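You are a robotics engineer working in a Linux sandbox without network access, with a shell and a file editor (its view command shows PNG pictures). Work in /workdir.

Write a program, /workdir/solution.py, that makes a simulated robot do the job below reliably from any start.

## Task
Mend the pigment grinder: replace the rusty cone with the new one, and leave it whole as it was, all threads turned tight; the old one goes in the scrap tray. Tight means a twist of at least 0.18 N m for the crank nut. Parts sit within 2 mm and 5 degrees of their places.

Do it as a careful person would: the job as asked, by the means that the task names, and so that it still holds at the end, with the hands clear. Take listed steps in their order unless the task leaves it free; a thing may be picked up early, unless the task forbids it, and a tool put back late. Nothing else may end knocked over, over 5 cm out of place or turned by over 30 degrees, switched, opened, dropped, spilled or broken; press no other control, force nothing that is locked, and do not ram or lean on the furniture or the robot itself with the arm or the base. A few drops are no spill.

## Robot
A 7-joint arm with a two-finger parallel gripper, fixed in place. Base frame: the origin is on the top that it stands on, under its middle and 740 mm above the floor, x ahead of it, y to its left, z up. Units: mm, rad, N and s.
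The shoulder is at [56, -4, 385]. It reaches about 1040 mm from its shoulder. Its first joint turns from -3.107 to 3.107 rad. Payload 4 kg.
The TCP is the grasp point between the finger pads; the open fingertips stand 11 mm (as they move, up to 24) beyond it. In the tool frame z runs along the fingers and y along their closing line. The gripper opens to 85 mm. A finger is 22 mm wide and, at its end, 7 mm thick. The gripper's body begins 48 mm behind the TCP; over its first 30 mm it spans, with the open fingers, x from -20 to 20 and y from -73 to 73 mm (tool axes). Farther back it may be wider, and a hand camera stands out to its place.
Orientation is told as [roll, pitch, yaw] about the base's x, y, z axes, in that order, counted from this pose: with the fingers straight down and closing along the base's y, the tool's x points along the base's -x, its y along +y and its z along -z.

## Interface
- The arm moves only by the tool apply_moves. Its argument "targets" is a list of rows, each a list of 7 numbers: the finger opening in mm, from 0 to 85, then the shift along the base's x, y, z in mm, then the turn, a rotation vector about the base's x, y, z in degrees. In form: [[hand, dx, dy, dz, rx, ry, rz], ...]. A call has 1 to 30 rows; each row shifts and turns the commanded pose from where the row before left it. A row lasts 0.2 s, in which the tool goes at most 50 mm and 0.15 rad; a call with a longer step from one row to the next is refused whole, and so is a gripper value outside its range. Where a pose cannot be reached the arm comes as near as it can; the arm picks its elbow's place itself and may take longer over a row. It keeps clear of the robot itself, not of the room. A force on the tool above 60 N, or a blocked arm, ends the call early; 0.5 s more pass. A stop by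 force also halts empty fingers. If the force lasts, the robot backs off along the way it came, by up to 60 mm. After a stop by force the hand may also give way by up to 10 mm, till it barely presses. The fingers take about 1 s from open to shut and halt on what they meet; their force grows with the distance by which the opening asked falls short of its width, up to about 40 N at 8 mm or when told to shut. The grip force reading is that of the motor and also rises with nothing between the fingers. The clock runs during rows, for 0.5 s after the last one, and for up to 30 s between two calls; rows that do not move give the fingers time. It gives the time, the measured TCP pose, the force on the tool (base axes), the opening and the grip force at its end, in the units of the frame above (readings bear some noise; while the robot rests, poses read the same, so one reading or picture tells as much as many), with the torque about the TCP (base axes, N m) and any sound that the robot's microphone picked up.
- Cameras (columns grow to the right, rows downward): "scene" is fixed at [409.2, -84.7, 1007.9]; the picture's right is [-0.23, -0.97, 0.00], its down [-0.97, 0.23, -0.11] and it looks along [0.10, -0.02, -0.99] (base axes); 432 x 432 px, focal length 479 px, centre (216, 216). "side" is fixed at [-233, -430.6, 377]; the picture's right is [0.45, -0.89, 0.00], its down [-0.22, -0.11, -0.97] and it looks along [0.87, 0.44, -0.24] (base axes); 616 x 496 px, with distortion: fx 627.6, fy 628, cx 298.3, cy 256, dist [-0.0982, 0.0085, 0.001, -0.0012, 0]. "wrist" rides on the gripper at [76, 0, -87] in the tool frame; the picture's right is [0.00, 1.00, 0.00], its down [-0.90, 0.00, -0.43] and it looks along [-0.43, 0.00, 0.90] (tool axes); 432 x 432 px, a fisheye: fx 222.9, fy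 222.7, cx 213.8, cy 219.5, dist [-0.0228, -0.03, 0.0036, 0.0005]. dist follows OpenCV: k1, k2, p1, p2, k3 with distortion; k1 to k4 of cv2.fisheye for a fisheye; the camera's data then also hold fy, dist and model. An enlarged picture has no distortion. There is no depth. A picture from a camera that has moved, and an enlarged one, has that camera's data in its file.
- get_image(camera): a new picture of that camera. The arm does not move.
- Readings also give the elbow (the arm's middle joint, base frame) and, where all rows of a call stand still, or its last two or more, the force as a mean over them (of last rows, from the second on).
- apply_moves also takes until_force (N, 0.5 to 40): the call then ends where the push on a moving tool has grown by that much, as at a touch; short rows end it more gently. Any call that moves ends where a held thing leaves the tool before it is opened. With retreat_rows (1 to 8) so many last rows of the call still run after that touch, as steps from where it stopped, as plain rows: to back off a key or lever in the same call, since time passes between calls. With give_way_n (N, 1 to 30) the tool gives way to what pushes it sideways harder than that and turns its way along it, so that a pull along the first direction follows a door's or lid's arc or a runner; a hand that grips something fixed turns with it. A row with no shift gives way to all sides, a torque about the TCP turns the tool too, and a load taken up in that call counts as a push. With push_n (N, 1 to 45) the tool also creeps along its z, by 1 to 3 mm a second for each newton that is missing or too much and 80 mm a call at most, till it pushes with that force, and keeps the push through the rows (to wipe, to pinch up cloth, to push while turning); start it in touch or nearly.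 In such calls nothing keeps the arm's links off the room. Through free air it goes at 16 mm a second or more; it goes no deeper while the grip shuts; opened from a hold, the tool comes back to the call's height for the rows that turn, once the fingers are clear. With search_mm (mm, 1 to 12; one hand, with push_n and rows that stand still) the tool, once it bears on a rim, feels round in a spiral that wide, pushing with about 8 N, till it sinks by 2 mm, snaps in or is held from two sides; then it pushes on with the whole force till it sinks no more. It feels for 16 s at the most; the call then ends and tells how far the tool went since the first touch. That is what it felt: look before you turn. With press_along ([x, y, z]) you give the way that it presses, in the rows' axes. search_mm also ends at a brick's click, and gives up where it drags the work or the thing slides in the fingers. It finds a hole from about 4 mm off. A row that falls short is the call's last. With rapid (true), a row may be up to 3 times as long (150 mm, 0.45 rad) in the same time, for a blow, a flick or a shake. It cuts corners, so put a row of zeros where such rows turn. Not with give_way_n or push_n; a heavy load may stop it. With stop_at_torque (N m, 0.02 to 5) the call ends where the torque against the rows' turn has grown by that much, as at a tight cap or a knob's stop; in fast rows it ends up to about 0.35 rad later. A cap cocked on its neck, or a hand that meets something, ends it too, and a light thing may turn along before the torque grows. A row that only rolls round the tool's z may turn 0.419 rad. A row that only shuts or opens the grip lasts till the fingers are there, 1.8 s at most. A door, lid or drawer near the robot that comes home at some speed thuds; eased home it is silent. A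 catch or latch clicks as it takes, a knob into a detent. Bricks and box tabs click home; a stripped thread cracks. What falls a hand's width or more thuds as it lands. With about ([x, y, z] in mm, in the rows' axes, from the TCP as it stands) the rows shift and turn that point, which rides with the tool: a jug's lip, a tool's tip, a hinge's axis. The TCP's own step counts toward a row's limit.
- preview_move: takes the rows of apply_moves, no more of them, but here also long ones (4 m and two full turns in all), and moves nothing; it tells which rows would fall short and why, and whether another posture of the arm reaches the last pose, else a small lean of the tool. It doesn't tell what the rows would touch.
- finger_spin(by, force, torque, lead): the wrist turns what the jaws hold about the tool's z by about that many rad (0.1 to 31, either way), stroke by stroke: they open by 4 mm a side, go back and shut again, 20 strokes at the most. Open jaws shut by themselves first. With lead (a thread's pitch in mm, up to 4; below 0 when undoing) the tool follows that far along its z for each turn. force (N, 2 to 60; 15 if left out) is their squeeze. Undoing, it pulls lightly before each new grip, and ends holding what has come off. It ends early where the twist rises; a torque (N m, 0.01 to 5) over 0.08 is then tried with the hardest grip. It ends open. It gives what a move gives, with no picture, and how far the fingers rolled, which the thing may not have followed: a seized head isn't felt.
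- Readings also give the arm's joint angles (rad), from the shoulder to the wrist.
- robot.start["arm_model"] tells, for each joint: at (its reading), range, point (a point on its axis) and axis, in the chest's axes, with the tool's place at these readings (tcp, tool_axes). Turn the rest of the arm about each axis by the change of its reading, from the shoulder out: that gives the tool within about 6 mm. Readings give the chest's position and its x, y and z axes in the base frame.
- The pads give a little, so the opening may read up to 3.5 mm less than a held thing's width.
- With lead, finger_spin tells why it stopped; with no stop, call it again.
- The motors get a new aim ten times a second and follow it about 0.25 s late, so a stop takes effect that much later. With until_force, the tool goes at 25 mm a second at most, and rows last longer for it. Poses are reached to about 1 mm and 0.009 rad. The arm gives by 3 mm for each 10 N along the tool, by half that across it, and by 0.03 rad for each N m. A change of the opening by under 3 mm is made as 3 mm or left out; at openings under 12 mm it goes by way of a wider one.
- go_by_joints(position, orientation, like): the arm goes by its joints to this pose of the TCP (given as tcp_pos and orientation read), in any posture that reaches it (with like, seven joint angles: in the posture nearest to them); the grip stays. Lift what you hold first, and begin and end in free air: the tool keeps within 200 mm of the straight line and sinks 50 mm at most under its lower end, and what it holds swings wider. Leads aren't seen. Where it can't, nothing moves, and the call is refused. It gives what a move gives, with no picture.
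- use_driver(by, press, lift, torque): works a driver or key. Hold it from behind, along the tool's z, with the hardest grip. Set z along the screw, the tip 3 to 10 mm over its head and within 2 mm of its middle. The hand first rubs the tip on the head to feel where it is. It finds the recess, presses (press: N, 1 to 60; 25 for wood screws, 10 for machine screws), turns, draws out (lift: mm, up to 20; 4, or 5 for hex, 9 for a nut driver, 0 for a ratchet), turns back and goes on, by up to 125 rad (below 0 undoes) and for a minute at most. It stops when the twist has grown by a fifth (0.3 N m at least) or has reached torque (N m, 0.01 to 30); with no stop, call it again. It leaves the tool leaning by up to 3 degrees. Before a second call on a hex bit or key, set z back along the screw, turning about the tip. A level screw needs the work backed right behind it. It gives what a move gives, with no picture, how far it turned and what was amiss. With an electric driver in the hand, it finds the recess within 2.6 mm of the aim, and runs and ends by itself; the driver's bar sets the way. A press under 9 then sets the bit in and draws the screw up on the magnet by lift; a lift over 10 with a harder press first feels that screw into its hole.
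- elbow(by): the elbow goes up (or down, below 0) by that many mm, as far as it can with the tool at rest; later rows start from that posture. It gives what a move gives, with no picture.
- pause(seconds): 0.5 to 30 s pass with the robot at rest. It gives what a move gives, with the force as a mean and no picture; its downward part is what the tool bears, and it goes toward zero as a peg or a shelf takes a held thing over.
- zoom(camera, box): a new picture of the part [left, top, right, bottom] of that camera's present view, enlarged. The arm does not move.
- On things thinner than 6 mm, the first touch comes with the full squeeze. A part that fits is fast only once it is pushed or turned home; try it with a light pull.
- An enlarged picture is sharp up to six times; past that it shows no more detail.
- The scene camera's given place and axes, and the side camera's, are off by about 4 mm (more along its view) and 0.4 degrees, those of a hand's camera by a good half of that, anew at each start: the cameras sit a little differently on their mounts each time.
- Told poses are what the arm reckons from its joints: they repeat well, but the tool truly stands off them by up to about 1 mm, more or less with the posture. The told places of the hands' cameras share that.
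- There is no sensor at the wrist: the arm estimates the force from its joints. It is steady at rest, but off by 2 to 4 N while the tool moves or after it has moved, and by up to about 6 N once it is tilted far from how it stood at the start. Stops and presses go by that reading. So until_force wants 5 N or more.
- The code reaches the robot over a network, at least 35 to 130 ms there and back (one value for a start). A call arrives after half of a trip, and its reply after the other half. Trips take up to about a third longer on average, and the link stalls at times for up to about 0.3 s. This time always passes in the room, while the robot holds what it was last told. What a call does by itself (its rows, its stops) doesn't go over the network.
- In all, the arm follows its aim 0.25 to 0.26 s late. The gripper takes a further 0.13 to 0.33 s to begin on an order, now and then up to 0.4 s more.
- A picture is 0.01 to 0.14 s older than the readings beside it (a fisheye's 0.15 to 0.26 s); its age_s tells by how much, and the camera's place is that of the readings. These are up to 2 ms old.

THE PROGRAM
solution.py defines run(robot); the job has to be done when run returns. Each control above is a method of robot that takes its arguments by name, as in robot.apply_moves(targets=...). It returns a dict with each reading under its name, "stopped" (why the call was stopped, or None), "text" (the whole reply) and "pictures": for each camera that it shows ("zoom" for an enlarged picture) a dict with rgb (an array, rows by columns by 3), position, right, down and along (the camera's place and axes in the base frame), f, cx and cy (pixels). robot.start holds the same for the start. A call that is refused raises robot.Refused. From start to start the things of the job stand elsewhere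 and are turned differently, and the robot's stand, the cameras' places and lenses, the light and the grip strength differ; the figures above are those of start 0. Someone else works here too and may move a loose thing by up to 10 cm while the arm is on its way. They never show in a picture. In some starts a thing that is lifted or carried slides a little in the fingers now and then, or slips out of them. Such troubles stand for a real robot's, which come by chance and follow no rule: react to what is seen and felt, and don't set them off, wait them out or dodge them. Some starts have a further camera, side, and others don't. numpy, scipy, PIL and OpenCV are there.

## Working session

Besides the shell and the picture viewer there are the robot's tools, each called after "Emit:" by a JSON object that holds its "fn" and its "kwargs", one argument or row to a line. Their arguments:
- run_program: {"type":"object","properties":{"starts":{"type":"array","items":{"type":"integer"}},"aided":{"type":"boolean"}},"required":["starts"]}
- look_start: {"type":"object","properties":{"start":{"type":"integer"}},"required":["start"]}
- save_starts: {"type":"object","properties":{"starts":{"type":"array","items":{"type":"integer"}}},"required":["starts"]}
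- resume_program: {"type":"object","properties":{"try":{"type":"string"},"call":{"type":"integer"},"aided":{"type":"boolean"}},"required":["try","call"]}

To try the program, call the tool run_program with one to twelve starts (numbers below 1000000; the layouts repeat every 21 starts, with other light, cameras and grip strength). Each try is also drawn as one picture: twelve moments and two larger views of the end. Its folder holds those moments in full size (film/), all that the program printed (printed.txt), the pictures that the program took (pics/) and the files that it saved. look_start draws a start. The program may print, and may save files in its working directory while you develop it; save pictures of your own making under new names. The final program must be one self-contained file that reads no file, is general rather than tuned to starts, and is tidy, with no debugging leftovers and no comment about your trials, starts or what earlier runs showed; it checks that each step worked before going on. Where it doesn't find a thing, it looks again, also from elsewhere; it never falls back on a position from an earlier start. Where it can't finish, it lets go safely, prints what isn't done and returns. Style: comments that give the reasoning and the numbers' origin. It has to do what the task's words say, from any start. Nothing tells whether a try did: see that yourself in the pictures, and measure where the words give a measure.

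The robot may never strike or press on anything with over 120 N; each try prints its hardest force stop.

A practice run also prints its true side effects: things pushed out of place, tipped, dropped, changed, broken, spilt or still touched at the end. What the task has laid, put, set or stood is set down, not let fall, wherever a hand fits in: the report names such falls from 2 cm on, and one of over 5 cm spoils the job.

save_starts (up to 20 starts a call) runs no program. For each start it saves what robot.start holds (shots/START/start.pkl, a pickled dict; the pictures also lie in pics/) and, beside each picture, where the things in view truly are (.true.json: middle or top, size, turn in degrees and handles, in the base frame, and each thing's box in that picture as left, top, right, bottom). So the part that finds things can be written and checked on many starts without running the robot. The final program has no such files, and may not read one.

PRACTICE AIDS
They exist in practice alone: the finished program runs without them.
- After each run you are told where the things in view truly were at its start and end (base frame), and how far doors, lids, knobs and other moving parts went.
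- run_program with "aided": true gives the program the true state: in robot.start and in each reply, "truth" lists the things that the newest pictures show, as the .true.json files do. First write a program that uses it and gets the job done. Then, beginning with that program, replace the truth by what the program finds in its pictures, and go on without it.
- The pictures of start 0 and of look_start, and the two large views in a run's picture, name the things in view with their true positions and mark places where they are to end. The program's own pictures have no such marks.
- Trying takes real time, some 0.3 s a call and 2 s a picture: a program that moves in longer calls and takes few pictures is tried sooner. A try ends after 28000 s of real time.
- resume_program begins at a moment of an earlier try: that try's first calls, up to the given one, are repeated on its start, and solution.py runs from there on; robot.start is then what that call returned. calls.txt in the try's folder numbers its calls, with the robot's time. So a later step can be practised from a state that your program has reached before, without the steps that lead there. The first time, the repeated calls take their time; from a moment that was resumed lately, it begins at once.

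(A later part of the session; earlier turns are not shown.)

```bash
cd /workdir; sed -n 1,560p solution.py
```

```text
"""Replace the rusty cone of the pigment grinder and leave the grinder whole and tight.

The grinder is a stack on one spindle: cone, hopper, cover, crank and nut. The program unscrews
the nut, lays the parts out on free bench, sets the rusty cone into the scrap tray and builds the
stack again round the new cone. Every part is found by matching its rims, which are circles of
known size, to the edges in the hand camera's pictures, and is looked at again before each grip.

Units are mm, rad, N and N m, in the base frame unless a comment says otherwise. The sizes of
the parts are measured from calibrated pictures of them.
"""
import cv2
import numpy as np
from scipy import ndimage
from scipy.optimize import least_squares
from scipy.spatial.transform import Rotation


class Mishap(Exception):
    """A step didn't work, but may after a new look."""


class Failure(Exception):
    """The job can't be finished."""


# ---------------------------------------------------------------------------------- geometry

UP = np.array([0.0, 0.0, 1.0])
FLAT = np.array([1.0, 1.0, 0.0])
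UPRIGHT = np.eye(3)


def turn(vector):
    return Rotation.from_rotvec(vector).as_matrix()


def wrap(angle):
    return (angle + np.pi) % (2 * np.pi) - np.pi


def way(angle):
    """The level unit vector at this angle from the base's x."""
    return np.stack([np.cos(angle), np.sin(angle), np.zeros_like(angle, float)], -1)


def length(vector):
    return np.linalg.norm(vector, axis=-1)


def tilt_of(axis):
    """The rotation vector that takes the vertical to this axis."""
    normal = np.cross(UP, axis)
    return normal / max(length(normal), 1e-9) * np.arctan2(length(normal), axis[2])


def yaw_of(axes):
    """Where the x of these axes points once their z is set vertical."""
    x = turn(-tilt_of(axes[:, 2] * np.sign(axes[2, 2]))) @ axes[:, 0]
    return np.arctan2(x[1], x[0])


def tool_axes(heading, tilt=(0, 0, 0)):
    """Fingers down, the camera's side towards the heading, and all that tilted."""
    return turn(tilt) @ turn(heading * UP) @ np.diag([1.0, -1.0, -1.0])


def grid(centre, half, step):
    line = np.arange(-round(half / step), round(half / step) + 1) * step
    x, y = np.meshgrid(line, line)
    return centre + np.stack([x, y, 0 * x], -1)


# ------------------------------------------------------------------------------------- parts
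# A shape is a list of edge points in the part's own axes (origin in the middle of its foot).
# Each row holds the point, the edge's direction there, and two normals that have to face the
# camera for the edge to show. A normal of zeros asks nothing.

NEAR, FAR = 1, -1


def rim(height, radius, side=0, count=48, flank=0.0):
    """A circle that shows all round or on one side, unless a flank of this slope hides it."""
    out = way((np.arange(count) + 0.5) * 2 * np.pi / count)
    return np.hstack([out * radius + UP * height, np.cross(UP, out), out * side + UP * flank / 4,
                      out * bool(flank) + UP * flank])


def straight(start, end, count=16):
    along = np.subtract(end, start) / length(np.subtract(end, start))
    return np.hstack([np.linspace(start, end, count), np.tile(along, (count, 1)),
                      np.zeros((count, 6))])


def shifted(shape, offset):
    return shape + np.r_[offset, np.zeros(9)]


def bore(height):
    """The 8.6 mm bore with its 1 mm chamfer."""
    return np.vstack([rim(height, 5.3, count=32), rim(height - 1, 4.3, FAR, 32)])


# Colours are (log red/green, log green/blue, log brightness) less those of the bench's wood,
# which takes out the light and the camera's colour cast. Each is a lowest and a highest triple.
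WOOD = (-0.10, -0.11, -0.65), (0.11, 0.14, 0.50)
RED = (0.20, -0.45, -1.40), (0.90, -0.05, -0.30)
BLUE = (-1.20, -1.30, -1.50), (-0.15, -0.38, 0.50)
BRASS = (-0.15, 0.18, -1.60), (0.40, 0.90, 0.60)
STEEL = (-0.45, -0.55, -0.55), (0.05, -0.12, 1.00)
GLINT = (-0.35, -0.55, 0.20), (-0.05, -0.20, 1.20)
BLACK = (-0.45, -0.55, -1.70), (0.10, -0.10, -0.35)
RUST = (0.03, -0.30, -1.50), (0.50, 0.10, -0.05)
BROWN = (0.03, -0.25, -1.30), (0.30, 0.12, 0.20)


class Part:
    """What a part looks like, how it is held, and where it is believed to be.

    face is a circle (height, radius) on which its colour shows; pinch is the height at which
    the pads' ends bear, and width its width there; seat is its foot's height in the grinder.
    """

    def __init__(self, name, shape, colour, face, top, radius, pinch, width, seat, lever=None):
        self.name, self.colour, self.face = name, colour, rim(*face)[:, :3]
        self.top, self.radius, self.pinch, self.width, self.seat = top, radius, pinch, width, seat
        self.round = np.vstack(shape)
        self.mouth = self.round[0, 2]  # the height of the bore's upper end
        self.lever = lever
        self.shape = np.vstack(shape + [lever]) if lever is not None else self.round
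        self.opening = min(width + 24, 80)
        self.foot, self.axes = None, UPRIGHT
        self.level = seat  # its foot's height while it is on the spindle
        self.home = 0.0    # the way that it points in the grinder
        self.lost = True

    def middle(self):
        level = (self.shape[:, :3].min(0) + self.shape[:, :3].max(0)) / 2 * FLAT
        return self.foot + self.axes @ (level + UP * self.top / 2)

    def extent(self):
        """The radius round its middle that a picture of it has to cover."""
        return 54 if self.lever is not None else np.hypot(self.radius, self.top / 2) + 12


KNOB = 61  # from the crank's bore to its knob
SPINDLE_TOP = 129
NUT_FREE = SPINDLE_TOP - 1.6  # the chamfers let the loose nut sink this far
SPINDLE_TIP = rim(SPINDLE_TOP, 3.1)
RECESS_TOP = 52  # the ring that takes the hopper
RECESS = np.vstack([rim(RECESS_TOP, 29.5, count=64), rim(RECESS_TOP, 33.2, count=32)])
BASE = np.vstack([straight(a + 11 * UP, b + 11 * UP) for a, b in (
    (way(k) * 51.6 - way(k + np.pi / 2) * 44, way(k) * 51.6 + way(k + np.pi / 2) * 44)
    for k in np.arange(4) * np.pi / 2)])


def make_parts():
    cone = [rim(34, 9.7), rim(33, 10.7, NEAR), bore(34), rim(8, 19.6, FAR, 64, 0.55),
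            rim(1.5, 19.9, NEAR, 64)]
    hopper = [rim(44, 27), rim(44, 25), rim(43, 28), rim(43, 24, FAR), rim(1, 24, FAR),
              rim(1, 28, NEAR)]
    cover = [rim(22, 11), bore(22), rim(11, 11, NEAR), rim(9, 28, FAR, 96), rim(6.5, 28, NEAR, 96)]
    lever = np.vstack([straight((16, y, 5), (48, y, 5)) for y in (-5.5, 5.5)]
                      + [shifted(rim(21.5, 8.6, count=24), (KNOB, 0, 0))])
    nut = [rim(17, 13), rim(16, 14), bore(17), rim(6, 14.1, NEAR)]
    return (Part('rusty cone', cone, RUST, (34, 7.5), 34, 20, 29, 22, 46),
            Part('new cone', cone, STEEL, (34, 7.5), 34, 20, 29, 22, 46),
            Part('hopper', hopper, BRASS, (44, 26), 44, 28, 30, 56, 46),
            Part('cover', cover, BLACK, (10, 19), 22, 28, 17, 22, 84),
            Part('crank', [rim(14, 11), bore(14)], STEEL, (14, 8), 30, 11, 7, 22, 106, lever),
            Part('nut', nut, BRASS, (17, 9), 17, 14, 11, 28, 120))


# A part that slips may land in another pose. Such a pose is a part with axes of its own, with a
# hull (its outermost points) and a roll: the turn about its x or y that takes its weight some
# 10 degrees past the balance, so that it settles upright, or in a pose nearer to that.

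class Overturned(Part):
    """A part that lies upside down."""

    def __init__(self, part, shape, face, pinch, roll=0.0, lever=None):
        top, width = shape[0][0, 2], 2 * part.radius
        super().__init__(part.name, shape, part.colour, (top, face), top, part.radius, pinch, width,
                         0, lever)
        self.hull = np.vstack([part.round, rim(0, face)])[:, :3] * [1, 1, -1] + UP * top
        self.roll, self.push = np.array([0, -roll, 0]), 0.0
        self.opening, self.lost = width + 14, False


def overturned_poses(part):
    """Upside down. A cone's tip is too small to stay on, and the hopper stops on its flank."""
    if part.name == 'nut':
        return [Overturned(part, [rim(17, 9), bore(17), rim(13, 9, NEAR), rim(11, 14)], 7, 6, 1.95)]
    if part.name == 'cover':
        shape = [rim(22, 22.3), bore(22), rim(21, 23.3), rim(16, 28, count=96)]
        return [Overturned(part, shape, 15, 7.5, 1.8)]
    if part.name == 'crank':
        lever = np.vstack([straight((13, y, 14), (66, y, 14), 22) for y in (-5.5, 5.5)]
                          + [straight((67, -4, 14), (67, 4, 14), 12)])
        return [Overturned(part, [rim(14, 11), bore(14)], 8, 7, lever=lever)]
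    return []


class Fallen(Part):
    """A part that has rolled over about its x and lies on the bench.

    Its new origin lies under the grip, and its new x is the hand's heading. The vectors given are
    in the part's first axes: its edges as seen from above, its hull, the vertical, the heading and
    the grip.
    """

    def __init__(self, name, colour, edges, hull, up, front, grip, width, roll=0.0, push=0.0):
        left = np.cross(up, front)
        axes = np.column_stack([np.cross(left, up), left, up])
        axes /= length(axes.T)
        hull = (np.vstack(hull)[:, :3] - grip) @ axes
        height = -hull[:, 2].min()
        rows = shifted(np.vstack(edges), np.negative(grip)).reshape(-1, 4, 3) @ axes
        shape = shifted(rows.reshape(-1, 12), UP * height)
        pinch = max(height - 7, 5.5)  # the fingers end 5 mm lower
        super().__init__(name, [shape], colour, (height, 3), 2 * height, width / 2, pinch, width, 0)
        self.opening = width + 14
        self.lever = shape  # every edge tells its direction
        self.least = 0.58  # the match it needs; paint beside a straight edge comes near that
        self.hull, self.roll, self.push = hull + UP * height, -roll * axes[0], push


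def end_edges(height, radius, outwards, up):
    """The rim of an end face: all of it if that faces up, else its upper half."""
    edge = rim(height, radius, count=24)
    return edge[(edge[:, 1] * up[1] > 0.27 * radius) | (up[2] * outwards > 0.3)]


def fallen_crank(angle):
    """On its side the crank is held by the knob. On its back, where the arm covers that, by the
    arm; it would then roll on to a leaning finger, so it is pushed over."""
    on_back, side = abs(angle) > 2.5, np.sign(angle)
    up = [0.24 if on_back else -0.08, np.sin(angle), np.cos(angle)]  # hub and knob both bear
    knob = [shifted(rim(height, radius), (KNOB, 0, 0)) for height, radius in ((24, 8.6), (30, 3))]
    hull = [rim(0, 11), rim(14, 11), *knob]
    edges = [end_edges(0, 11, -1, up), end_edges(14, 11, 1, up)]
    edges += [straight((14, 5.5 * side * y, z), (66, 5.5 * side * y, z), 20)
              for y, z in ((1, 0), (-1, 0) if on_back else (1, 5))]
    if on_back:
        edges += [rim(0, 5.3, count=12), straight((67, -4, 0), (67, 4, 0), 6)]
        return Fallen('crank', STEEL, edges, hull, up, way(0.0), (32, 0, 2.5), 11, push=27)
    edges.append(straight((KNOB - 3, 0, 30), (KNOB + 3, 0, 30), 4))
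    for x in (-1, 1):
        edges += [straight((11 * x, 0, 6), (11 * x, 0, 13), 5),
                  straight((KNOB + 5 * x, 0, 11), (KNOB + 8.2 * x, 0, 21), 8)]
    return Fallen('crank', BROWN, edges, hull, up, UP, (KNOB, 0, 23), 17, roll=0.8 * side)


def fallen_round(part, profile, angle, grip, roll, *marks):
    """A round part on its flank, from the heights and radii of that. It is held across."""
    up = [0, np.sin(angle), np.cos(angle)]
    edges = [end_edges(*profile[0], -1, up), end_edges(*profile[-1], 1, up), *marks]
    edges += [straight((r * x, 0, z + 1), (next_r * x, 0, next_z - 1), int(next_z - z) // 2)
              for (z, r), (next_z, next_r) in zip(profile, profile[1:]) for x in (-1, 1)]
    hull = [rim(*circle) for circle in profile]
    return Fallen(part.name, part.colour, edges, hull, up, UP, (0, 0, grip), 2 * part.radius, roll)


def fallen_poses(part):
    if part.name == 'crank':  # 1.44 is its side; at the other angles it leans on something
        angles = np.outer([1.05, 1.44, 1.85, 2.25], [-1, 1]).ravel()
        return [fallen_crank(angle) for angle in (np.pi, *angles)]
    if part.name == 'hopper':
        return [fallen_round(part, [(0, 28), (44, 28)], np.pi / 2, 22, 0.85)]
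    if part.name == 'nut':  # on its band, or on the edges of its band and its boss
        profile = [(0, 9), (4, 9), (6, 14), (17, 14)]
        return [fallen_round(part, profile, angle, 11, angle - 0.3) for angle in (np.pi / 2, 0.87)]
    if 'cone' in part.name:  # its foot faces up a little, and shows the bore
        profile = [(0, 19.2), (9, 19.7), (24, 11), (34, 10)]
        pose = fallen_round(part, profile, 1.9, 5, 1.3, rim(0, 5, count=12))
        if part.colour is STEEL:  # its outline mirrors the wood, but its flank glints
            pose.colour, pose.face, pose.least = GLINT, pose.face + (8, 0, 0), 0.33
        return [pose]
    return []  # the cover is too thin to stay on its edge


# ---------------------------------------------------------------------------------- pictures

GOOD_MATCH = 0.5  # a rim that is there scores 0.6 to 0.9, wood grain and paint below 0.4


def within(colours, limits):
    return ((colours >= limits[0]) & (colours <= limits[1])).all(-1)


class View:
    """A picture without distortion and the camera that took it."""

    def __init__(self, picture, correction=np.zeros(6), wood=None, hand=None):
        self.rgb = picture['rgb'].astype(np.float32)
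        self.focal = picture['f']
        self.centre = np.array([picture['cx'], picture['cy']]) - 0.5
        self.told = (np.array(picture['position'], float),
                     np.column_stack([picture['right'], picture['down'], picture['along']]))
        self.correct(correction)
        self.wood = self.wood_colour() if wood is None else wood
        self.hand = hand  # the tool's place, axes and finger gap
        self.fields = {}

    def correct(self, correction):
        """Shift and turn the told camera by six numbers in its own axes."""
        origin, axes = self.told
        self.origin, self.axes = origin + axes @ correction[:3], axes @ turn(correction[3:])

    def local(self, points):
        return (points - self.origin) @ self.axes

    def pixels(self, points):
        local = self.local(points)
        return self.focal * local[..., :2] / np.maximum(local[..., 2:], 1e-3) + self.centre

    def scale(self, point):
        """Pixels per mm at this point."""
        return self.focal / max(self.local(point)[2], 30)

    def shows(self, pixels):
        return ((pixels >= 2) & (pixels <= np.array(self.rgb.shape[1::-1]) - 3)).all(-1)

    @staticmethod
    def sample(image, pixels):
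        table = np.clip(pixels, -1e4, 1e4).reshape(-1, pixels.shape[-2], 2).astype(np.float32)
        values = cv2.remap(image, table, None, cv2.INTER_LINEAR, borderMode=cv2.BORDER_REPLICATE)
        return values.reshape(*pixels.shape[:-1], -1)

    def tints(self):
        log = np.log(cv2.GaussianBlur(self.rgb, (0, 0), 0.8) + 6)
        return np.dstack([log[..., 0] - log[..., 1], log[..., 1] - log[..., 2], log.mean(2)])

    def wood_colour(self):
        """The bench is by far the largest light orange thing in a wide picture."""
        tints = self.tints()
        orange = tints[within(tints, ((0.1, 0.29, 4.3), (0.55, 0.65, 6)))]
        return np.median(orange, 0) if len(orange) else np.array([0.27, 0.4, 4.8])

    def colours(self, points):
        """The colour at each point, relative to the wood; NaN outside the picture."""
        pixels = self.pixels(points)
        values = self.sample(self.tints(), pixels) - self.wood
        return np.where(self.shows(pixels)[..., None], values, np.nan)

    def smoothed(self, sigma):
        # The logarithm lets edges on the black cover count like those on bright steel.
        return cv2.GaussianBlur(np.log(self.rgb + 40), (0, 0), sigma)

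    def edge_field(self, sigma):
        """Edge direction as a complex number of twice the angle, of size 1 on a clear edge."""
        sigma = round(sigma, 1)
        if sigma not in self.fields:
            image = self.smoothed(sigma)
            dx, dy = (cv2.Sobel(image, -1, *order) * sigma / 8 for order in ((1, 0), (0, 1)))
            xx, yy, xy = (dx * dx).sum(2), (dy * dy).sum(2), (dx * dy).sum(2)
            self.fields[sigma] = (xx - yy + 2j * xy) / (xx + yy + 0.03 ** 2)  # 0.03: the grain
        return self.fields[sigma]

    def behind_fingers(self, points):
        """A finger is 22 mm wide, with its link as thick, and ends 20 mm beyond the TCP."""
        position, axes, gap = self.hand
        points, eye = (points - position) @ axes, (self.origin - position) @ axes
        share = (np.linspace(-15, 20, 8)[:, None] - eye[2]) / (points[:, 2] - eye[2])
        x, y, _ = abs(eye + share[..., None] * (points - eye)).T
        return ((share.T < 1) & (x < 11) & (y > gap / 2 + 1) & (y < gap / 2 + 22)).any(1)

    def outline(self, shape, foot, axes):
        """The shape's points that face the camera, their pixels, and their normals there."""
        points = foot + shape[:, :3] @ axes.T
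        sight = (self.origin - points) / length(self.origin - points)[:, None]
        facing = ~self.behind_fingers(points)
        for face in shape[:, 6:9], shape[:, 9:]:
            facing &= (((face @ axes.T) * sight).sum(1) > 0.08) | ~face.any(1)
        pixels = self.pixels(points)
        along = self.pixels(points + 0.1 * shape[:, 3:6] @ axes.T) - pixels
        normals = along[:, ::-1] * [1, -1] / np.maximum(length(along), 1e-9)[:, None]
        return shape[facing, :3], pixels[facing], normals[facing]

    def match(self, shape, feet, axes, blur=0.2):
        """For each foot, how well the picture's edges run along the shape's (-1 to 1)."""
        feet = np.reshape(feet, (-1, 3))
        field = self.edge_field(max(1.0, blur * self.scale(feet.mean(0))))
        points, _, normals = self.outline(shape, feet.mean(0), axes)
        wanted = (normals[:, 0] - 1j * normals[:, 1]) ** 2
        scores = []
        for some in np.array_split(feet, len(feet) // 4000 + 1):
            pixels = self.pixels(some[:, None] + points @ axes.T)
            shown = self.shows(pixels)
            index = np.rint(pixels * shown[..., None]).astype(int)
            scores.append(((field[index[..., 1], index[..., 0]] * wanted).real * shown).sum(1))
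        return np.concatenate(scores) / max(len(points), 1)

    def nearest_edges(self, pixels, normals, reach):
        """The edge next to each pixel along its normal, and how clear it is (0 to 1)."""
        steps = np.arange(-np.ceil(2 * reach + 2), np.ceil(2 * reach + 2) + 0.1, 0.5)
        lines = self.sample(self.smoothed(1.0), pixels[:, None] + steps[:, None] * normals[:, None])
        slope = length(lines[:, 2:] - lines[:, :-2])
        before, here, after, steps = slope[:, :-2], slope[:, 1:-1], slope[:, 2:], steps[2:-2]
        clear = (here > before) * (here >= after) * here ** 2 / (here ** 2 + 0.05 ** 2)
        best = np.arange(len(pixels)), (clear * np.exp(-0.5 * (steps / reach) ** 2)).argmax(1)
        bend = np.minimum(before - 2 * here + after, -1e-9)
        offset = steps[best[1]] + np.clip(0.25 * (before - after) / bend, -0.5, 0.5)[best]
        return pixels + offset[:, None] * normals, clear[best]


def refine(views, shape, foot, axes, lift=0.0, tilt=0.0, yaw=0.0):
    """Fit a pose to the edges. The foot is free to shift level; lift, tilt and yaw say by about
    how much it may change in those ways."""
    slack = np.array([3, 3, lift, tilt, tilt, yaw])
    change = np.zeros(6)

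    def pose(change):
        return foot + (change * slack)[:3], turn((change * slack)[3:]) @ axes

    def misses(change):
        at, held = pose(change)
        rows = [change]
        for view, points, edges, normals, clear, unit in seen:
            miss = ((view.pixels(at + points @ held.T) - edges) * normals).sum(1) / unit
            rows.append(np.sqrt(clear / 2) * miss / np.sqrt(1 + miss ** 2))  # outliers level off
        return np.concatenate(rows)

    for reach in (0.7, 0.4, 0.3, 0.25):  # mm; neighbouring rims lie 1 mm apart
        seen = []
        for view in views:
            points, pixels, normals = view.outline(shape, *pose(change))
            shown, span = view.shows(pixels), reach * view.scale(foot)
            if shown.any():
                edges, clear = view.nearest_edges(pixels[shown], normals[shown], max(1.0, span))
                unit = max(0.5, 0.4 * span)
                seen.append((view, points[shown], edges, normals[shown], clear, unit))
        change = least_squares(misses, change, method='lm').x
    return pose(change)


def best_place(view, shape, foot, axes, half):
    """The best matching foot within half mm of this one, at its height."""
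    for half, step in ((half, 0.8), (1.2, 0.3)):
        feet = grid(foot, half, step).reshape(-1, 3)
        foot = feet[view.match(shape, feet, axes, 0.8 * step).argmax()]
    return foot


def locate(view, shape, foot, axes, half):
    """The same, fitted to the edges."""
    return refine([view], shape, best_place(view, shape, foot, axes, half), axes)[0]


def best_yaw(view, shape, foot, yaws, axes=UPRIGHT):
    """The best matching of these turns about the shape's own z."""
    return max(axes @ turn(yaws[:, None] * UP), key=lambda held: view.match(shape, foot, held, 0.8))


def best_tilt(views, part, foot, axes, tilts):
    """The best matching of these tilts. They keep the mouth, the plainest feature, in place."""
    mouth = foot + axes[:, 2] * part.mouth
    poses = [(mouth - held[:, 2] * part.mouth, held) for held in turn(tilts) @ axes]
    # The mouth's own rims hardly change with the tilt, so only the others have a vote.
    shape = part.shape[length(part.shape[:, :3] - UP * part.mouth) > 13]
    return max(poses, key=lambda pose: sum(view.match(shape, *pose, 0.8)[0] for view in views))


def peaks(scores, places, count, apart):
    """The places of the highest local maxima, which lie at least so many cells apart."""
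    top = scores == ndimage.maximum_filter(scores, 2 * apart + 1)
    order = np.argsort(-scores[top])[:count]
    return list(zip(scores[top][order], places[top][order]))


def has_colour(view, part, foot, axes):
    colours = view.colours(foot + part.face @ axes.T)
    return within(colours, part.colour).mean() > 0.4


def candidates(view, part, centre, half):
    """Scores and poses in a wide picture at which this part may stand, upright or leaning."""
    feet = grid(centre, half, 1.5)
    stances = [UPRIGHT] + [turn(0.3 * way(k * np.pi / 3)) for k in range(6)]
    found = []
    for axes in stances:
        scores = view.match(part.round, feet, axes, 1.0).reshape(feet.shape[:2])
        for score, foot in peaks(scores, feet, 5, 8):
            if score > 0.3 and has_colour(view, part, foot, axes):
                foot, held = refine([view], part.round, foot, axes, tilt=0.1)
                if part.lever is not None:
                    held = best_yaw(view, part.lever, foot, np.arange(0, 2 * np.pi, 0.03))
                found.append((view.match(part.shape, foot, held)[0], foot, held))
        if found and max(entry[0] for entry in found) > 0.7:
            break
    return [entry for entry in found if entry[0] > GOOD_MATCH - 0.05]


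def measure(views, part):
    """Fit height and tilt to two close pictures, for a part may stand on the board, or its edge.
    Tells how well the worse of them matches."""
    sight = (views[0].origin - part.foot) / (views[0].origin - part.foot)[2]
    foot = best_place(views[0], part.shape, part.foot, part.axes, 10)
    feet = foot + np.arange(-12, 12, 0.5)[:, None] * sight  # all alike in the first picture
    foot = feet[views[1].match(part.shape, feet, part.axes, 0.6).argmax()]
    yaw = 0.05 * (part.lever is not None)
    foot, axes = refine(views, part.shape, foot, part.axes, 4, 0.15, yaw)
    foot, axes = foot + (axes[:, 2] - UP) * part.mouth, turn(UP * yaw_of(axes))
    upright = refine(views, part.shape, foot, axes, 4, 0, yaw)
    leaning = best_tilt(views, part, foot, axes, grid(np.zeros(3), 0.5, 0.04).reshape(-1, 3))
    for _ in range(2):
        leaning = refine(views, part.shape, *leaning, 4, 0.15, yaw)
    scores = [np.mean([view.match(part.shape, *pose) for view in views])
              for pose in (upright, leaning)]
    leans = scores[1] > scores[0] + 0.04  # more freedom always gains a little
    part.foot, part.axes = leaning if leans else upright
    if part.foot[2] < -4 or not any(has_colour(view, part, part.foot, part.axes) for view in views):
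        return 0.0
    feet = grid(part.foot, 0.9, 0.3)  # each picture shares the arm's error of up to 1 mm
    return min(view.match(part.shape, feet, part.axes).max() for view in views)


def find_fallen(view, part, feet):
    """The part as it lies, if it lies at one of these places."""
    stances = turn(np.arange(0, 2 * np.pi, 0.08)[:, None] * UP)
    best, most = None, 0
    for pose in fallen_poses(part):
        colours = view.colours(feet[:, None] + pose.face[::6])
        near = feet[(within(colours, pose.colour) & ~within(colours, WOOD)).mean(1) > 0.6]
        if len(near):
            scores = np.array([view.match(pose.shape, near, axes, 1.4) for axes in stances])
            stance, foot = np.unravel_index(scores.argmax(), scores.shape)
            foot = best_place(view, pose.shape, near[foot], stances[stance], 3)
            pose.foot, pose.axes = refine([view], pose.shape, foot, stances[stance], yaw=0.05)
            score = view.match(pose.shape, grid(pose.foot, 0.8, 0.4), pose.axes, 0.5).max()
            if score > max(most, pose.least):
                best, most = pose, score
    return best


def red_bases(view, centre, half):
    """Places where a dark red plate stands on wood. The leaflet's grinders stand on white."""
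    cells = grid(centre * FLAT + 15 * UP, half, 4.0)
    colours = view.colours(cells)
    distance = length(grid(np.zeros(3), 112, 4.0))

    def share(mask, region):
        return cv2.filter2D(mask.astype(np.float32), -1, region / region.sum())

    red = share(within(colours, RED), distance < 56)
    wood = share(within(colours, WOOD), (distance > 76) & (distance < 112))
    return [cell * FLAT for score, cell in peaks(red * wood, cells, 3, 15) if score > 0.06]


def blue_tray(view, centre, half):
    """The middle of a whole blue square of the tray's size (110 mm), or None."""
    cells = grid(centre * FLAT + 22 * UP, half, 2.0)  # just under its rim
    blue = ndimage.binary_closing(within(view.colours(cells), BLUE), iterations=2)
    labels, count = ndimage.label(ndimage.binary_opening(blue, iterations=1))
    for label in 1 + np.argsort(-np.bincount(labels.ravel())[1:])[:3]:
        middle, sides, _ = cv2.minAreaRect(cells[labels == label][:, :2].astype(np.float32))
        if 95 < min(sides) and max(sides) < 140:
            return np.array([*middle, 0.0])
    return None
```

```bash
cd /workdir; sed -n 560,1120p solution.py
```

```text
class Bench:
    """A map of the bench top, from wide pictures taken at several places."""

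    STEP = 3.0

    def __init__(self, views, grinder):
        self.cells = grid(grinder, 510, self.STEP)
        colours = np.array([view.colours(self.cells) for view in views])
        wood = self.grown(within(colours, WOOD).any(0), -3)
        labels, _ = ndimage.label(wood)  # the leaflet's printed brass makes patches of 20 by 60 mm
        wood &= np.bincount(labels.ravel())[labels] * self.STEP ** 2 > 4000
        top = self.grown(wood, 21) | (length(self.cells - grinder) < 70)
        labels, _ = ndimage.label(self.grown(top, -18))
        top = ndimage.binary_fill_holes(labels == labels[self.index(grinder)])
        self.to_edge = self.distance(top) - self.distance(~top)
        # Paint lies flat, so it looks the same from two places; whatever stands up does not, even
        # if it is wooden. Paint differs by 0.04 at most, a block 24 mm high by 0.13 and more.
        self.to_thing = self.distance(self.parallax(colours[..., 2]) < 0.06)

    @staticmethod
    def parallax(maps):
        """How much the fine detail differs between the two maps of brightness that agree best."""
        blur = ndimage.gaussian_filter
        detail = [blur(image, 1) - blur(image, 5) for image in np.nan_to_num(maps)]
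        unseen = np.isnan(maps)
        return np.sqrt(np.min([blur((detail[a] - detail[b]) ** 2 + (unseen[a] | unseen[b]), 2)
                               for a in range(len(maps)) for b in range(a)], 0))

    def distance(self, mask):
        return ndimage.distance_transform_edt(np.pad(mask, 1))[1:-1, 1:-1] * self.STEP

    def grown(self, mask, by):
        return self.distance(mask) > -by if by < 0 else self.distance(~mask) <= by

    def forget(self, point, radius):
        near = length(self.cells - point * FLAT) < radius
        self.to_thing = self.distance((self.to_thing > 0) | near)

    def index(self, points):
        index = np.rint((points - self.cells[0, 0]) / self.STEP).astype(int)
        index = np.clip(index, 0, len(self.cells) - 1)
        return index[..., 1], index[..., 0]

    def inset(self, points):
        """How far inside the bench's edge and the leaflet's foot these points lie."""
        return self.to_edge[self.index(points)]

    def clearance(self, points):
        return np.minimum(self.inset(points), self.to_thing[self.index(points)])


# --------------------------------------------------------------------------------------- arm

WRIST = 310             # from the TCP back to the wrist joint
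WRIST_REACH = 258, 700  # radii round the first joint within which the wrist gets over the bench
HIGH_REACH = 260, 640   # the same for an upright hand that is up to 380 mm high
PAD_END = 18            # the pads bear this far beyond the TCP; the fingers end 5 mm further
# Balls (x, y, z from the pads' ends, radius) round the knuckles, the hand camera, the bar that
# stands out behind it, and the body.
HAND = ((0, 50, -70, 24), (0, -50, -70, 24), (80, 0, -118, 22), (66, 26, -172, 24),
        (66, -26, -172, 24), (0, 0, -120, 50), (0, 0, -190, 46), (0, 0, -260, 46))


class Arm:
    """Absolute moves on top of the robot's relative rows, and the hand camera."""

    def __init__(self, robot):
        start = robot.start
        self.robot = robot
        self.pivot = np.add(start['chest position'], start['arm_model']['point'][0]) * FLAT
        self.opening = min(85.0, start['finger_gap'])
        self.held = None
        self.read(start)
        self.aim, self.aim_axes = self.position, self.axes
        self.lens = start['pictures']['wrist']
        camera = np.column_stack([self.lens['right'], self.lens['down'], self.lens['along']])
        self.camera = self.axes.T @ (self.lens['position'] - self.position), self.axes.T @ camera
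        self.correction = np.zeros(6)
        self.wood = None

    def read(self, reply):
        self.position = np.array(reply['tcp_pos'], float)
        self.axes = (Rotation.from_euler('xyz', reply['orientation']).as_matrix()
                     @ np.diag([-1.0, 1.0, -1.0]))
        self.gap = reply['finger_gap']

    def azimuth(self, point):
        return np.arctan2(point[..., 1] - self.pivot[1], point[..., 0] - self.pivot[0])

    def radius(self, point):
        return length((point - self.pivot) * FLAT)

    def lean(self, point, tilt=np.zeros(3)):
        """This tilt of the tool, with as much lean added as the wrist needs to get there."""
        radius = self.radius(point + turn(tilt) @ UP * WRIST)
        angle = np.arcsin(np.clip((np.clip(radius, *WRIST_REACH) - radius) / WRIST, -0.6, 0.6))
        return tilt + angle * way(self.azimuth(point) + np.pi / 2)

    def follow(self, poses, **options):
        """Go through these poses, one a row. Tells whether the tool got to the last."""
        for first in range(0, len(poses), 30):
            path = [(self.aim, self.aim_axes)] + poses[first:first + 30]
            rows = []
            for (start, start_axes), (end, end_axes) in zip(path, path[1:]):
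                rotation = Rotation.from_matrix(end_axes @ start_axes.T).as_rotvec(degrees=True)
                rows.append([float(x) for x in (self.opening, *(end - start), *rotation)])
            reply = self.robot.apply_moves(targets=rows, **options)
            self.aim, self.aim_axes = path[-1]
            self.read(reply)
            short = bool(reply['stopped']) or length(self.position - self.aim) > 6
            if short or 'push_n' in options:  # the robot then counts on from where it is
                self.aim, self.aim_axes = self.position, self.axes
            if self.held and self.gap < self.held.width - 5:  # the pads give by 3.5 mm at most
                part, self.held = self.held, None
                part.foot, part.lost = self.position * FLAT, True
                raise Mishap(f'the {part.name} slipped out of the fingers')
            if reply['stopped'] and 'blocked' in reply['stopped']:
                raise Mishap('the arm was blocked')
            if short:
                return False
        return True

    def move(self, position, axes=None, step=45, settle=False, **options):
        """Swing round the first joint to a pose, never by way of the robot's back. The heading is
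        counted from the arm's own direction, like the last joint's angle, which has a stop too."""
        axes = self.aim_axes if axes is None else axes
        start, end = ([self.azimuth(p), self.radius(p), p[2], wrap(yaw_of(a) - self.azimuth(p)),
                       *tilt_of(-a[:, 2])]
                      for p, a in ((self.aim, self.aim_axes), (position, axes)))
        change = np.subtract(end, start)
        travel = length([change[0] * max(start[1], end[1]), change[1], change[2]])
        rotation = abs(change[0] + change[3]) + length(change[4:])
        count = int(np.ceil(max(1, travel / step, rotation / 0.14)))
        stations = np.linspace(start, start + change, count + 1)[1:]
        poses = [(self.pivot + way(angle) * radius + UP * height, tool_axes(angle + heading, tilt))
                 for angle, radius, height, heading, *tilt in stations]
        # The arm lags by 0.25 s and a picture by as much: two still rows keep it sharp in place.
        return self.follow(poses + poses[-1:] * (2 * settle), **options)

    def roll(self, angle, about, rise=0.0):
        """Turn about the vertical through a point, rising evenly."""
        count = int(np.ceil(abs(angle) / 0.4))  # a row may roll by 0.419
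        turns = [(k / count, turn(UP * angle * k / count)) for k in range(1, count + 1)]
        poses = [(about + spin @ (self.aim - about) + UP * rise * share, spin @ self.aim_axes)
                 for share, spin in turns]
        return self.follow(poses)

    def fingers(self, opening):
        self.opening = opening
        self.follow([(self.aim, self.aim_axes)])

    def tighten(self, angle, lead, torque):
        """Screw a thing down. Tells how far it turned, and whether it came to the torque."""
        reply = self.robot.finger_spin(by=angle, force=30, torque=torque, lead=lead)
        self.read(reply)
        self.aim, self.aim_axes, self.opening = self.position, self.axes, self.gap
        return abs(reply['fingers rolled']), 'torque asked for' in reply['text']

    def look(self, point, radius):
        """An enlarged hand picture of a ball round this point."""
        origin, axes = self.camera
        x, y, z = axes.T @ (self.axes.T @ (point - self.position) - origin)
        angle = np.arctan2(np.hypot(x, y), z)
        angle *= np.polyval([*self.lens['dist'][::-1], 1], angle ** 2)  # the fisheye's law
        middle = self.lens['f'] * angle * np.array([x, y]) / max(np.hypot(x, y), 1e-9)
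        size = self.lens['rgb'].shape[0]
        half = self.lens['f'] * np.arctan(radius / length([x, y, z]))
        half = np.clip(half, size / 12, size / 2.5)  # past six times it gets no sharper
        u, v = np.clip(middle + [self.lens['cx'], self.lens['cy']], half, size - half)
        box = [int(u - half), int(v - half), int(u + half), int(v + half)]
        return View(self.robot.zoom(camera='wrist', box=box)['pictures']['zoom'],
                    self.correction, self.wood, (self.position, self.axes, self.gap))

    def hold(self, part):
        """Note where the part sits in the hand."""
        self.held = part
        self.grasp = self.axes.T @ (part.foot - self.position), self.axes.T @ part.axes

    def carried(self):
        """The held part's foot and axes as the hand stands now."""
        return self.position + self.axes @ self.grasp[0], self.axes @ self.grasp[1]

    def twist(self):
        """The held part's direction, counted from the hand's heading."""
        return yaw_of(self.carried()[1]) - yaw_of(self.axes)

    def carry(self, foot, axes=None, step=32, **options):
        """Move so that the held part's foot comes to this point."""
        axes = self.aim_axes if axes is None else axes
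        return self.move(foot - axes @ self.grasp[0], axes, step, **options)


# --------------------------------------------------------------------------------------- job

SURVEY_HEIGHT = 340  # the TCP's; the leaflet, the tallest thing on the bench, is 265 high
TRAVEL_HEIGHT = 185  # the TCP's; the fingertips then pass 25 mm over the whole grinder
CARRY_HEIGHT = 150   # a held part's foot, 13 mm over the whole grinder
LEAN = 0.86          # the most that the hand can lean with its camera towards the bench
LEAN_HEIGHT = 280    # from here up the wrist is bent by 0.8 and more
TOUCH = 7            # N; the force reading is off by up to 4 N in motion
PITCH = 1.25         # the spindle's M8 thread
STROKE = 4.0         # rad a grip, well within the last joint's range of 6.1
RISE = STROKE * PITCH / (2 * np.pi)
TIGHT = 0.3          # N m; the 0.18 asked for and a margin for the reading
TRIES = 8


class Job:

    def __init__(self, robot):
        self.robot = robot
        self.arm = Arm(robot)
        self.parts = make_parts()
        self.rusty, self.new, self.hopper, self.cover, self.crank, self.nut = self.parts
        self.stack = [self.rusty, self.hopper, self.cover, self.crank, self.nut]  # on the spindle
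        self.spindle = self.base_axes = self.tray = self.board = self.bench = None
        self.bad_spots, self.kept_free = [], []

    def steps(self):
        steps = [('find the grinder, the tray and the new cone', self.survey)]
        for part in (self.nut, self.crank, self.cover, self.hopper):
            steps.append((f'take off the {part.name}', lambda part=part: self.park(part)))
        steps.append(('put the rusty cone into the scrap tray', self.scrap))
        for part in (self.new, self.hopper, self.cover, self.crank):
            steps.append((f'fit the {part.name}', lambda part=part: self.fit(part)))
        return steps + [('screw on the nut and tighten it', self.screw_on)]

    def attempt(self, step):
        """Every step starts from what it sees and holds, so it can simply be begun again."""
        for left in reversed(range(TRIES)):
            try:
                return step()
            except Mishap as mishap:
                if not left:
                    raise Failure(mishap)

    # ----- getting about

    def rise(self, height=TRAVEL_HEIGHT):
        arm = self.arm
        if arm.held:
            foot = arm.carried()[0]
            height = max(height, arm.position[2] - foot[2] + CARRY_HEIGHT)
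            if length((foot - self.spindle) * FLAT) < 10 and foot[2] < SPINDLE_TOP + 3:
                self.draw_off(arm.held, foot[2])
        step = 25 if arm.held else 45
        if arm.aim[2] < height - 1 and not arm.move(arm.aim * FLAT + UP * height, step=step):
            # Far out, or with the hand leaning, the arm runs out of reach on the way up.
            radius = np.clip(arm.radius(arm.aim), *HIGH_REACH)
            arm.move(arm.pivot + way(arm.azimuth(arm.aim)) * radius + UP * height,
                     tool_axes(yaw_of(arm.aim_axes)), step=step)

    def draw_off(self, part, level):
        """Slowly up the spindle: a part that sticks would lift the whole grinder."""
        arm = self.arm
        start = arm.aim
        if not arm.move(start + UP * (SPINDLE_TOP + 6 - level), step=5, until_force=15):
            arm.move(start, step=5, until_force=15)
            self.release()
            part.level = np.clip(level, part.seat, NUT_FREE - 0.5)
            self.stack.append(part)
            raise Mishap(f'the {part.name} sticks on the spindle')

    def travel(self, position, axes):
        """Go up, across and down, clear of what is on the bench. Tells whether it got there."""
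        arm = self.arm
        self.rise(max(position[2], TRAVEL_HEIGHT))
        down = arm.aim[2] > position[2] + 1
        arm.move(position * FLAT + UP * arm.aim[2], axes, settle=not down)
        if down and length((arm.position - position) * FLAT) < 40:
            arm.move(position, axes, settle=True)
        return length(arm.position - position) < 10

    def look_down(self, point, radius, height=SURVEY_HEIGHT):
        """A picture from nearly straight over a point; the camera is 76 mm ahead of the TCP."""
        arm = self.arm
        heading = arm.azimuth(point)
        place = arm.pivot + way(heading) * np.clip(arm.radius(point) - 50, *HIGH_REACH)
        self.travel(place + UP * height, tool_axes(heading))
        return arm.look(point, radius)

    # ----- finding things

    def survey(self):
        arm = self.arm
        self.rise(SURVEY_HEIGHT)
        self.find_grinder(self.grinder_guesses())
        self.calibrate()
        view = self.look_down(self.spindle + 60 * UP, 100, 260)
        self.base_axes = self.sight_base(view, np.arange(0, np.pi / 2, 0.02))
        foot = self.spindle + UP * self.crank.seat
        axes = best_yaw(view, self.crank.lever, foot, np.arange(0, 2 * np.pi, 0.02))
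        _, axes = refine([view], self.crank.lever, foot, axes, yaw=0.05)
        if view.match(self.crank.lever, foot, axes, 0.5)[0] < GOOD_MATCH:
            raise Mishap("the crank's arm can't be made out")
        self.crank.axes, self.crank.home = axes, yaw_of(axes)
        along = way(arm.azimuth(self.spindle))
        views = [self.look_down(arm.pivot + along * radius, 600) for radius in (660, 480, 300)]
        self.bench = Bench(views, self.spindle)
        trays = [blue_tray(view, self.spindle, 500) for view in views]
        self.tray = next((tray for tray in trays if tray is not None), None)
        if self.tray is None:
            self.find_tray()
        self.find(self.new)
        self.board = self.new.foot
        self.bench.forget(self.board, 45)  # the cone and its board are kept track of as discs
        self.kept_free = [self.free_spot(self.hopper)[0]]  # the widest grip has the first choice

    def grinder_guesses(self):
        """Where to look: what the scene camera shows, then all round the arm."""
        arm = self.arm
        rows, columns = self.robot.start['pictures']['scene']['rgb'].shape[:2]
        for _ in range(2):
            picture = self.robot.zoom(camera='scene', box=[0, 0, columns, rows])['pictures']['zoom']
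            for place in red_bases(View(picture), arm.pivot, 800):
                if 200 < arm.radius(place) < 760:
                    yield place
            aside = way(np.clip(arm.azimuth(arm.aim) + 0.9, -2.5, 2.5))  # the arm may hide it
            self.travel(arm.pivot + aside * 300 + UP * SURVEY_HEIGHT, arm.aim_axes)
        for azimuth in np.arange(-1.6, 2.5, 0.8):
            yield arm.pivot + way(azimuth) * 480

    def find_grinder(self, guesses):
        for guess in guesses:
            self.arm.wood = None
            wide = self.look_down(guess, 400)
            self.arm.wood = wide.wood
            for place in red_bases(wide, guess, 330):
                self.spindle = place
                if self.sight_grinder(self.look_down(place + 70 * UP, 90), 28):
                    return
        raise Failure('the grinder is nowhere to be seen')

    def stack_shape(self):
        """The rims on the spindle's axis that show from above as the stack now stands."""
        shown = [part for part in self.stack[-1:] + [self.cover] if part in self.stack]
        shape = [shifted(part.round, UP * part.level) for part in dict.fromkeys(shown)]
        if self.nut not in self.stack:
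            shape.append(SPINDLE_TIP)
        if self.hopper not in self.stack:
            shape.append(RECESS)
        return np.vstack(shape)

    def sight_grinder(self, view, half=8):
        """Measure the spindle's place anew. Tells whether the grinder is about where it was."""
        shape = self.stack_shape()
        foot = locate(view, shape, self.spindle, UPRIGHT, half)
        if view.match(shape, foot, UPRIGHT, 0.4)[0] < GOOD_MATCH - 0.15:  # parts hide each other
            return False
        if self.nut not in self.stack:  # the parts have play on it; its own tip has none
            tip = locate(view, SPINDLE_TIP, foot, UPRIGHT, 0.8)
            if view.match(SPINDLE_TIP, tip, UPRIGHT)[0] > GOOD_MATCH:
                foot = tip
        self.spindle = foot
        for part in self.stack:
            part.foot, part.lost = foot + UP * part.level, False
        return True

    def sight_base(self, view, yaws):
        axes = best_yaw(view, BASE, self.spindle, yaws)
        return refine([view], BASE, self.spindle, axes, yaw=0.03)[1]

    def calibrate(self):
        """The camera sits some mm off its told place, and a bore forgives under 2 mm. Seen from
        several sides and heights, the nut has to stay in one place at its known height."""
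        arm, shape = self.arm, self.stack_shape()
        heading, sightings = arm.azimuth(self.spindle), []
        spread = np.array([2, 2, 4, 0.004, 0.004, 0.004, 10, 10, 0.6])  # camera, then grinder

        def misses(unknown):
            values, rows = unknown * spread, [unknown]
            for view, seen in sightings:
                view.correct(values[:6])
                miss = view.local(top + values[6:]) - seen
                depth = miss @ seen / length(seen)
                # 0.4 mm across the line of sight, from the arm; along it, from the rims' size.
                rows.append((miss - depth * seen / length(seen)) / 0.4)
                rows.append([depth / (0.7 * (length(seen) / 150) ** 2)])
            return np.concatenate(rows)

        stations = (0, 250, 0), (70, 190, 0), (0, 175, 0), (0, 175, 2), (0, 175, -2)
        for back, height, swing in stations:
            top = self.spindle + UP * (self.nut.seat + self.nut.top)
            place = self.spindle - way(heading) * back + UP * height
            arm.move(place, tool_axes(heading + swing), settle=True)
            view = arm.look(top - 20 * UP, 48)
            feet = [best_place(view, shape, self.spindle + UP * lift, UPRIGHT, 8)
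                    for lift in range(-6, 7, 3)]
            foot = feet[view.match(shape, feet, UPRIGHT).argmax()]
            foot, _ = refine([view], shape, foot, UPRIGHT, lift=4)
            if view.match(shape, foot, UPRIGHT)[0] < GOOD_MATCH - 0.1:
                raise Mishap("the nut can't be made out")
            sightings.append((view, view.local(foot + UP * top[2])))
            values = least_squares(misses, np.zeros(9), loss='soft_l1').x * spread
            arm.correction, self.spindle = values[:6], (top + values[6:]) * FLAT
        for part in self.stack:
            part.foot = self.spindle + UP * part.seat

    def search_places(self, first):
        """Middles of pictures that cover the bench within reach, from this point outwards."""
        yield first
        arm, cells = self.arm, self.bench.cells[::5, ::5].reshape(-1, 3)
        ahead = (cells - arm.pivot) @ way(arm.azimuth(self.spindle))
        cells = cells[(self.bench.inset(cells) > 15) & (ahead > 80) & (arm.radius(cells) < 800)]
        cells = cells[abs(cells - first).max(1) > 110]
        while len(cells):
            nearest = cells[length(cells - first).argmin()]
            place = cells[length(cells - nearest) < 150].mean(0)
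            yield place
            cells = cells[(abs(cells - place).max(1) > 110) & (length(cells - nearest) > 30)]

    def find_tray(self):
        for place in self.search_places(self.spindle if self.tray is None else self.tray):
            self.tray = blue_tray(self.look_down(place, 260), place, 250)
            if self.tray is not None:
                return
        raise Failure('the scrap tray is nowhere to be seen')

    def lose(self, part):
        part.lost = True
        if part in self.stack:
            self.stack.remove(part)

    def find_on_spindle(self, part):
        """What falls over the spindle mostly slides down it, though not always all the way."""
        arm = self.arm
        self.travel(self.spindle + UP * 220, tool_axes(arm.azimuth(self.spindle)))
        view = arm.look(self.spindle + 110 * UP, 85)
        feet = self.spindle + np.arange(part.seat, SPINDLE_TOP + 1)[:, None] * UP
        part.foot, part.axes = feet[view.match(part.round, feet, UPRIGHT, 1.0).argmax()], UPRIGHT
        if part.lever is not None:
            part.axes = best_yaw(view, part.lever, part.foot, np.arange(0, 2 * np.pi, 0.03))
        # Rust on the red base and black round the spindle have faint rims.
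        seen = measure(self.close_views(part), part) > GOOD_MATCH - 0.15
        if not seen or length((part.foot - self.spindle) * FLAT) > 8:
            return False
        part.level = part.seat if part.foot[2] < part.seat + 3 else part.foot[2]
        part.lost = False
        self.stack.append(part)
        return True

    def find(self, part):
        """Look for a part where it was last, then all over the bench."""
        arm = self.arm
        if arm.held:  # standing it up was cut short
            self.clear_away()
        first = arm.aim * FLAT if part.foot is None else part.foot * FLAT
        rounds = [(self.search_places(first), SURVEY_HEIGHT + higher) for higher in (0, 40)]
        if part.foot is not None:
            if length(first - self.spindle) < 100 and self.find_on_spindle(part):
                return
            rounds.insert(0, ([first], SURVEY_HEIGHT))
        for places, height in rounds:
            searched = []
            for place in places:
                view = self.look_down(place, 150, height)
                searched.append((view, place))
                if self.seek_standing(part, view, place):
                    return
            for view, place in searched:
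                self.seek_fallen(part, view, place)
        raise Failure(f'the {part.name} is nowhere to be seen in a way that it can be taken')

    def is_unclaimed(self, feet, part):
        """Whether these places lie on the bench and aren't those of another part."""
        others = [other.foot for other in self.parts if other is not part and not other.lost]
        gaps = [length(feet - foot) - 20 for foot in others]
        return np.min([*gaps, self.bench.inset(feet) + 5, self.arm.radius(feet) - 125], 0) > 0

    def seek_standing(self, part, view, place):
        """Whether the picture shows the part upright. Upside down it looks much the same, so both
        poses are fitted to the same close pictures."""
        poses = [part] + overturned_poses(part)
        found = [entry for pose in poses for entry in candidates(view, pose, place + 3 * UP, 135)
                 if self.is_unclaimed(entry[1], part)]
        while found:
            _, foot, axes = max(found, key=lambda entry: entry[0])
            found = [entry for entry in found if length(entry[1] - foot) > 20]
            for pose in poses:
                pose.foot, pose.axes = foot, axes
            views = self.close_views(part)
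            scores = [measure(views, pose) for pose in poses]
            if max(scores) > max(GOOD_MATCH, scores[0] + 0.06):  # the right one leads by over 0.1
                self.stand_up(part, poses[1])
            if scores[0] > GOOD_MATCH:
                part.lost = False
                return True
        return False

    def seek_fallen(self, part, view, place):
        feet = grid(place, 135, 2.5).reshape(-1, 3)
        # The grinder's base and the leaflet's foot have the parts' colours too.
        feet = feet[(abs((feet - self.spindle) @ self.base_axes).max(1) > 57)
                    & (self.bench.inset(feet) > 6) & self.is_unclaimed(feet, part)]
        fallen = len(feet) and find_fallen(view, part, feet)
        if fallen:  # the leaflet shows the parts too, so the closer look stays above its height
            view = self.look_down(fallen.middle(), 70)
            fallen = find_fallen(view, part, grid(fallen.foot, 12, 1.0).reshape(-1, 3))
        if fallen:
            self.stand_up(part, fallen)

    def close_views(self, part):
        """Two pictures from either side, with the hand kept back from the leaflet."""
        arm, views = self.arm, []
        places = grid(part.foot, 70, 10).reshape(-1, 3)
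        merit = np.minimum(self.bench.inset(places), 110) - 0.5 * length(places - part.foot)
        middle = places[merit.argmax()]
        axes = tool_axes(arm.azimuth(middle), arm.lean(middle))
        there = False
        for side in (-35, 35):
            place = middle - axes[:, 2] * 130 + axes[:, 1] * side
            if length((place - self.spindle) * FLAT) < 170:
                place[2] = max(place[2], TRAVEL_HEIGHT)
            there = arm.move(place, settle=True) if there else self.travel(place, axes)
            views.append(arm.look(part.middle(), part.extent() + 8))
        return views

    def sight(self, part, half=8):
        """Measure anew a part that is in view. Tells whether it is about where it was."""
        view = self.arm.look(part.middle(), part.extent() + half / 2)
        foot, axes = best_place(view, part.round, part.foot, part.axes, half), part.axes
        if part.lever is None:
            foot, axes = refine([view], part.shape, foot, axes)
        else:
            axes = best_yaw(view, part.lever, foot, np.arange(-0.4, 0.4, 0.02), axes)
            foot, axes = refine([view], part.shape, foot, axes, yaw=0.05)
        if view.match(part.shape, foot, axes, 0.3)[0] < GOOD_MATCH - 0.2:  # black on black is faint
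            return False
        part.foot, part.axes = foot, axes
        return True

    def sight_held(self):
        """Measure how the part sits in the hand: it may have slid or turned on the way."""
        arm, part = self.arm, self.arm.held
        part.foot, part.axes = arm.carried()
        view = arm.look(part.middle(), part.extent() + 4)
        yaw = 0.05 * (part.lever is not None)
        foot = best_place(view, part.shape, part.foot, part.axes, 8)
        foot, axes = refine([view], part.shape, foot, part.axes, 0, 0.02, yaw)
        moved = length(foot - part.foot) > 1.2
        if moved or view.match(part.shape, foot, axes, 0.3)[0] < GOOD_MATCH:
            feet = [best_place(view, part.round, part.foot - UP * drop, part.axes, 8)
                    for drop in range(-12, 13, 3)]
            foot = feet[view.match(part.round, feet, part.axes, 0.4).argmax()]
            # Between flat pads it can turn only about their closing line.
            tilts = np.arange(-0.6, 0.6, 0.02)[:, None] * arm.axes[:, 1]
            foot, axes = best_tilt([view], part, foot, part.axes, tilts)
            for _ in range(2):
                foot, axes = refine([view], part.shape, foot, axes, 5, 0.1, yaw)
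        if view.match(part.shape, foot, axes, 0.3)[0] > GOOD_MATCH - 0.05:
            part.foot, part.axes = foot, axes
            arm.hold(part)

    # ----- room for the hand

    def gap_to_things(self, points, ignore):
        """Level distance to the nearest thing known to stand on the bench."""
        discs = [(self.spindle, 72), (self.tray, 76)]
        if ignore is not self.new and self.board is not None:
            discs.append((self.board, 70))  # it is 80 mm square, and under or beside the cone
```

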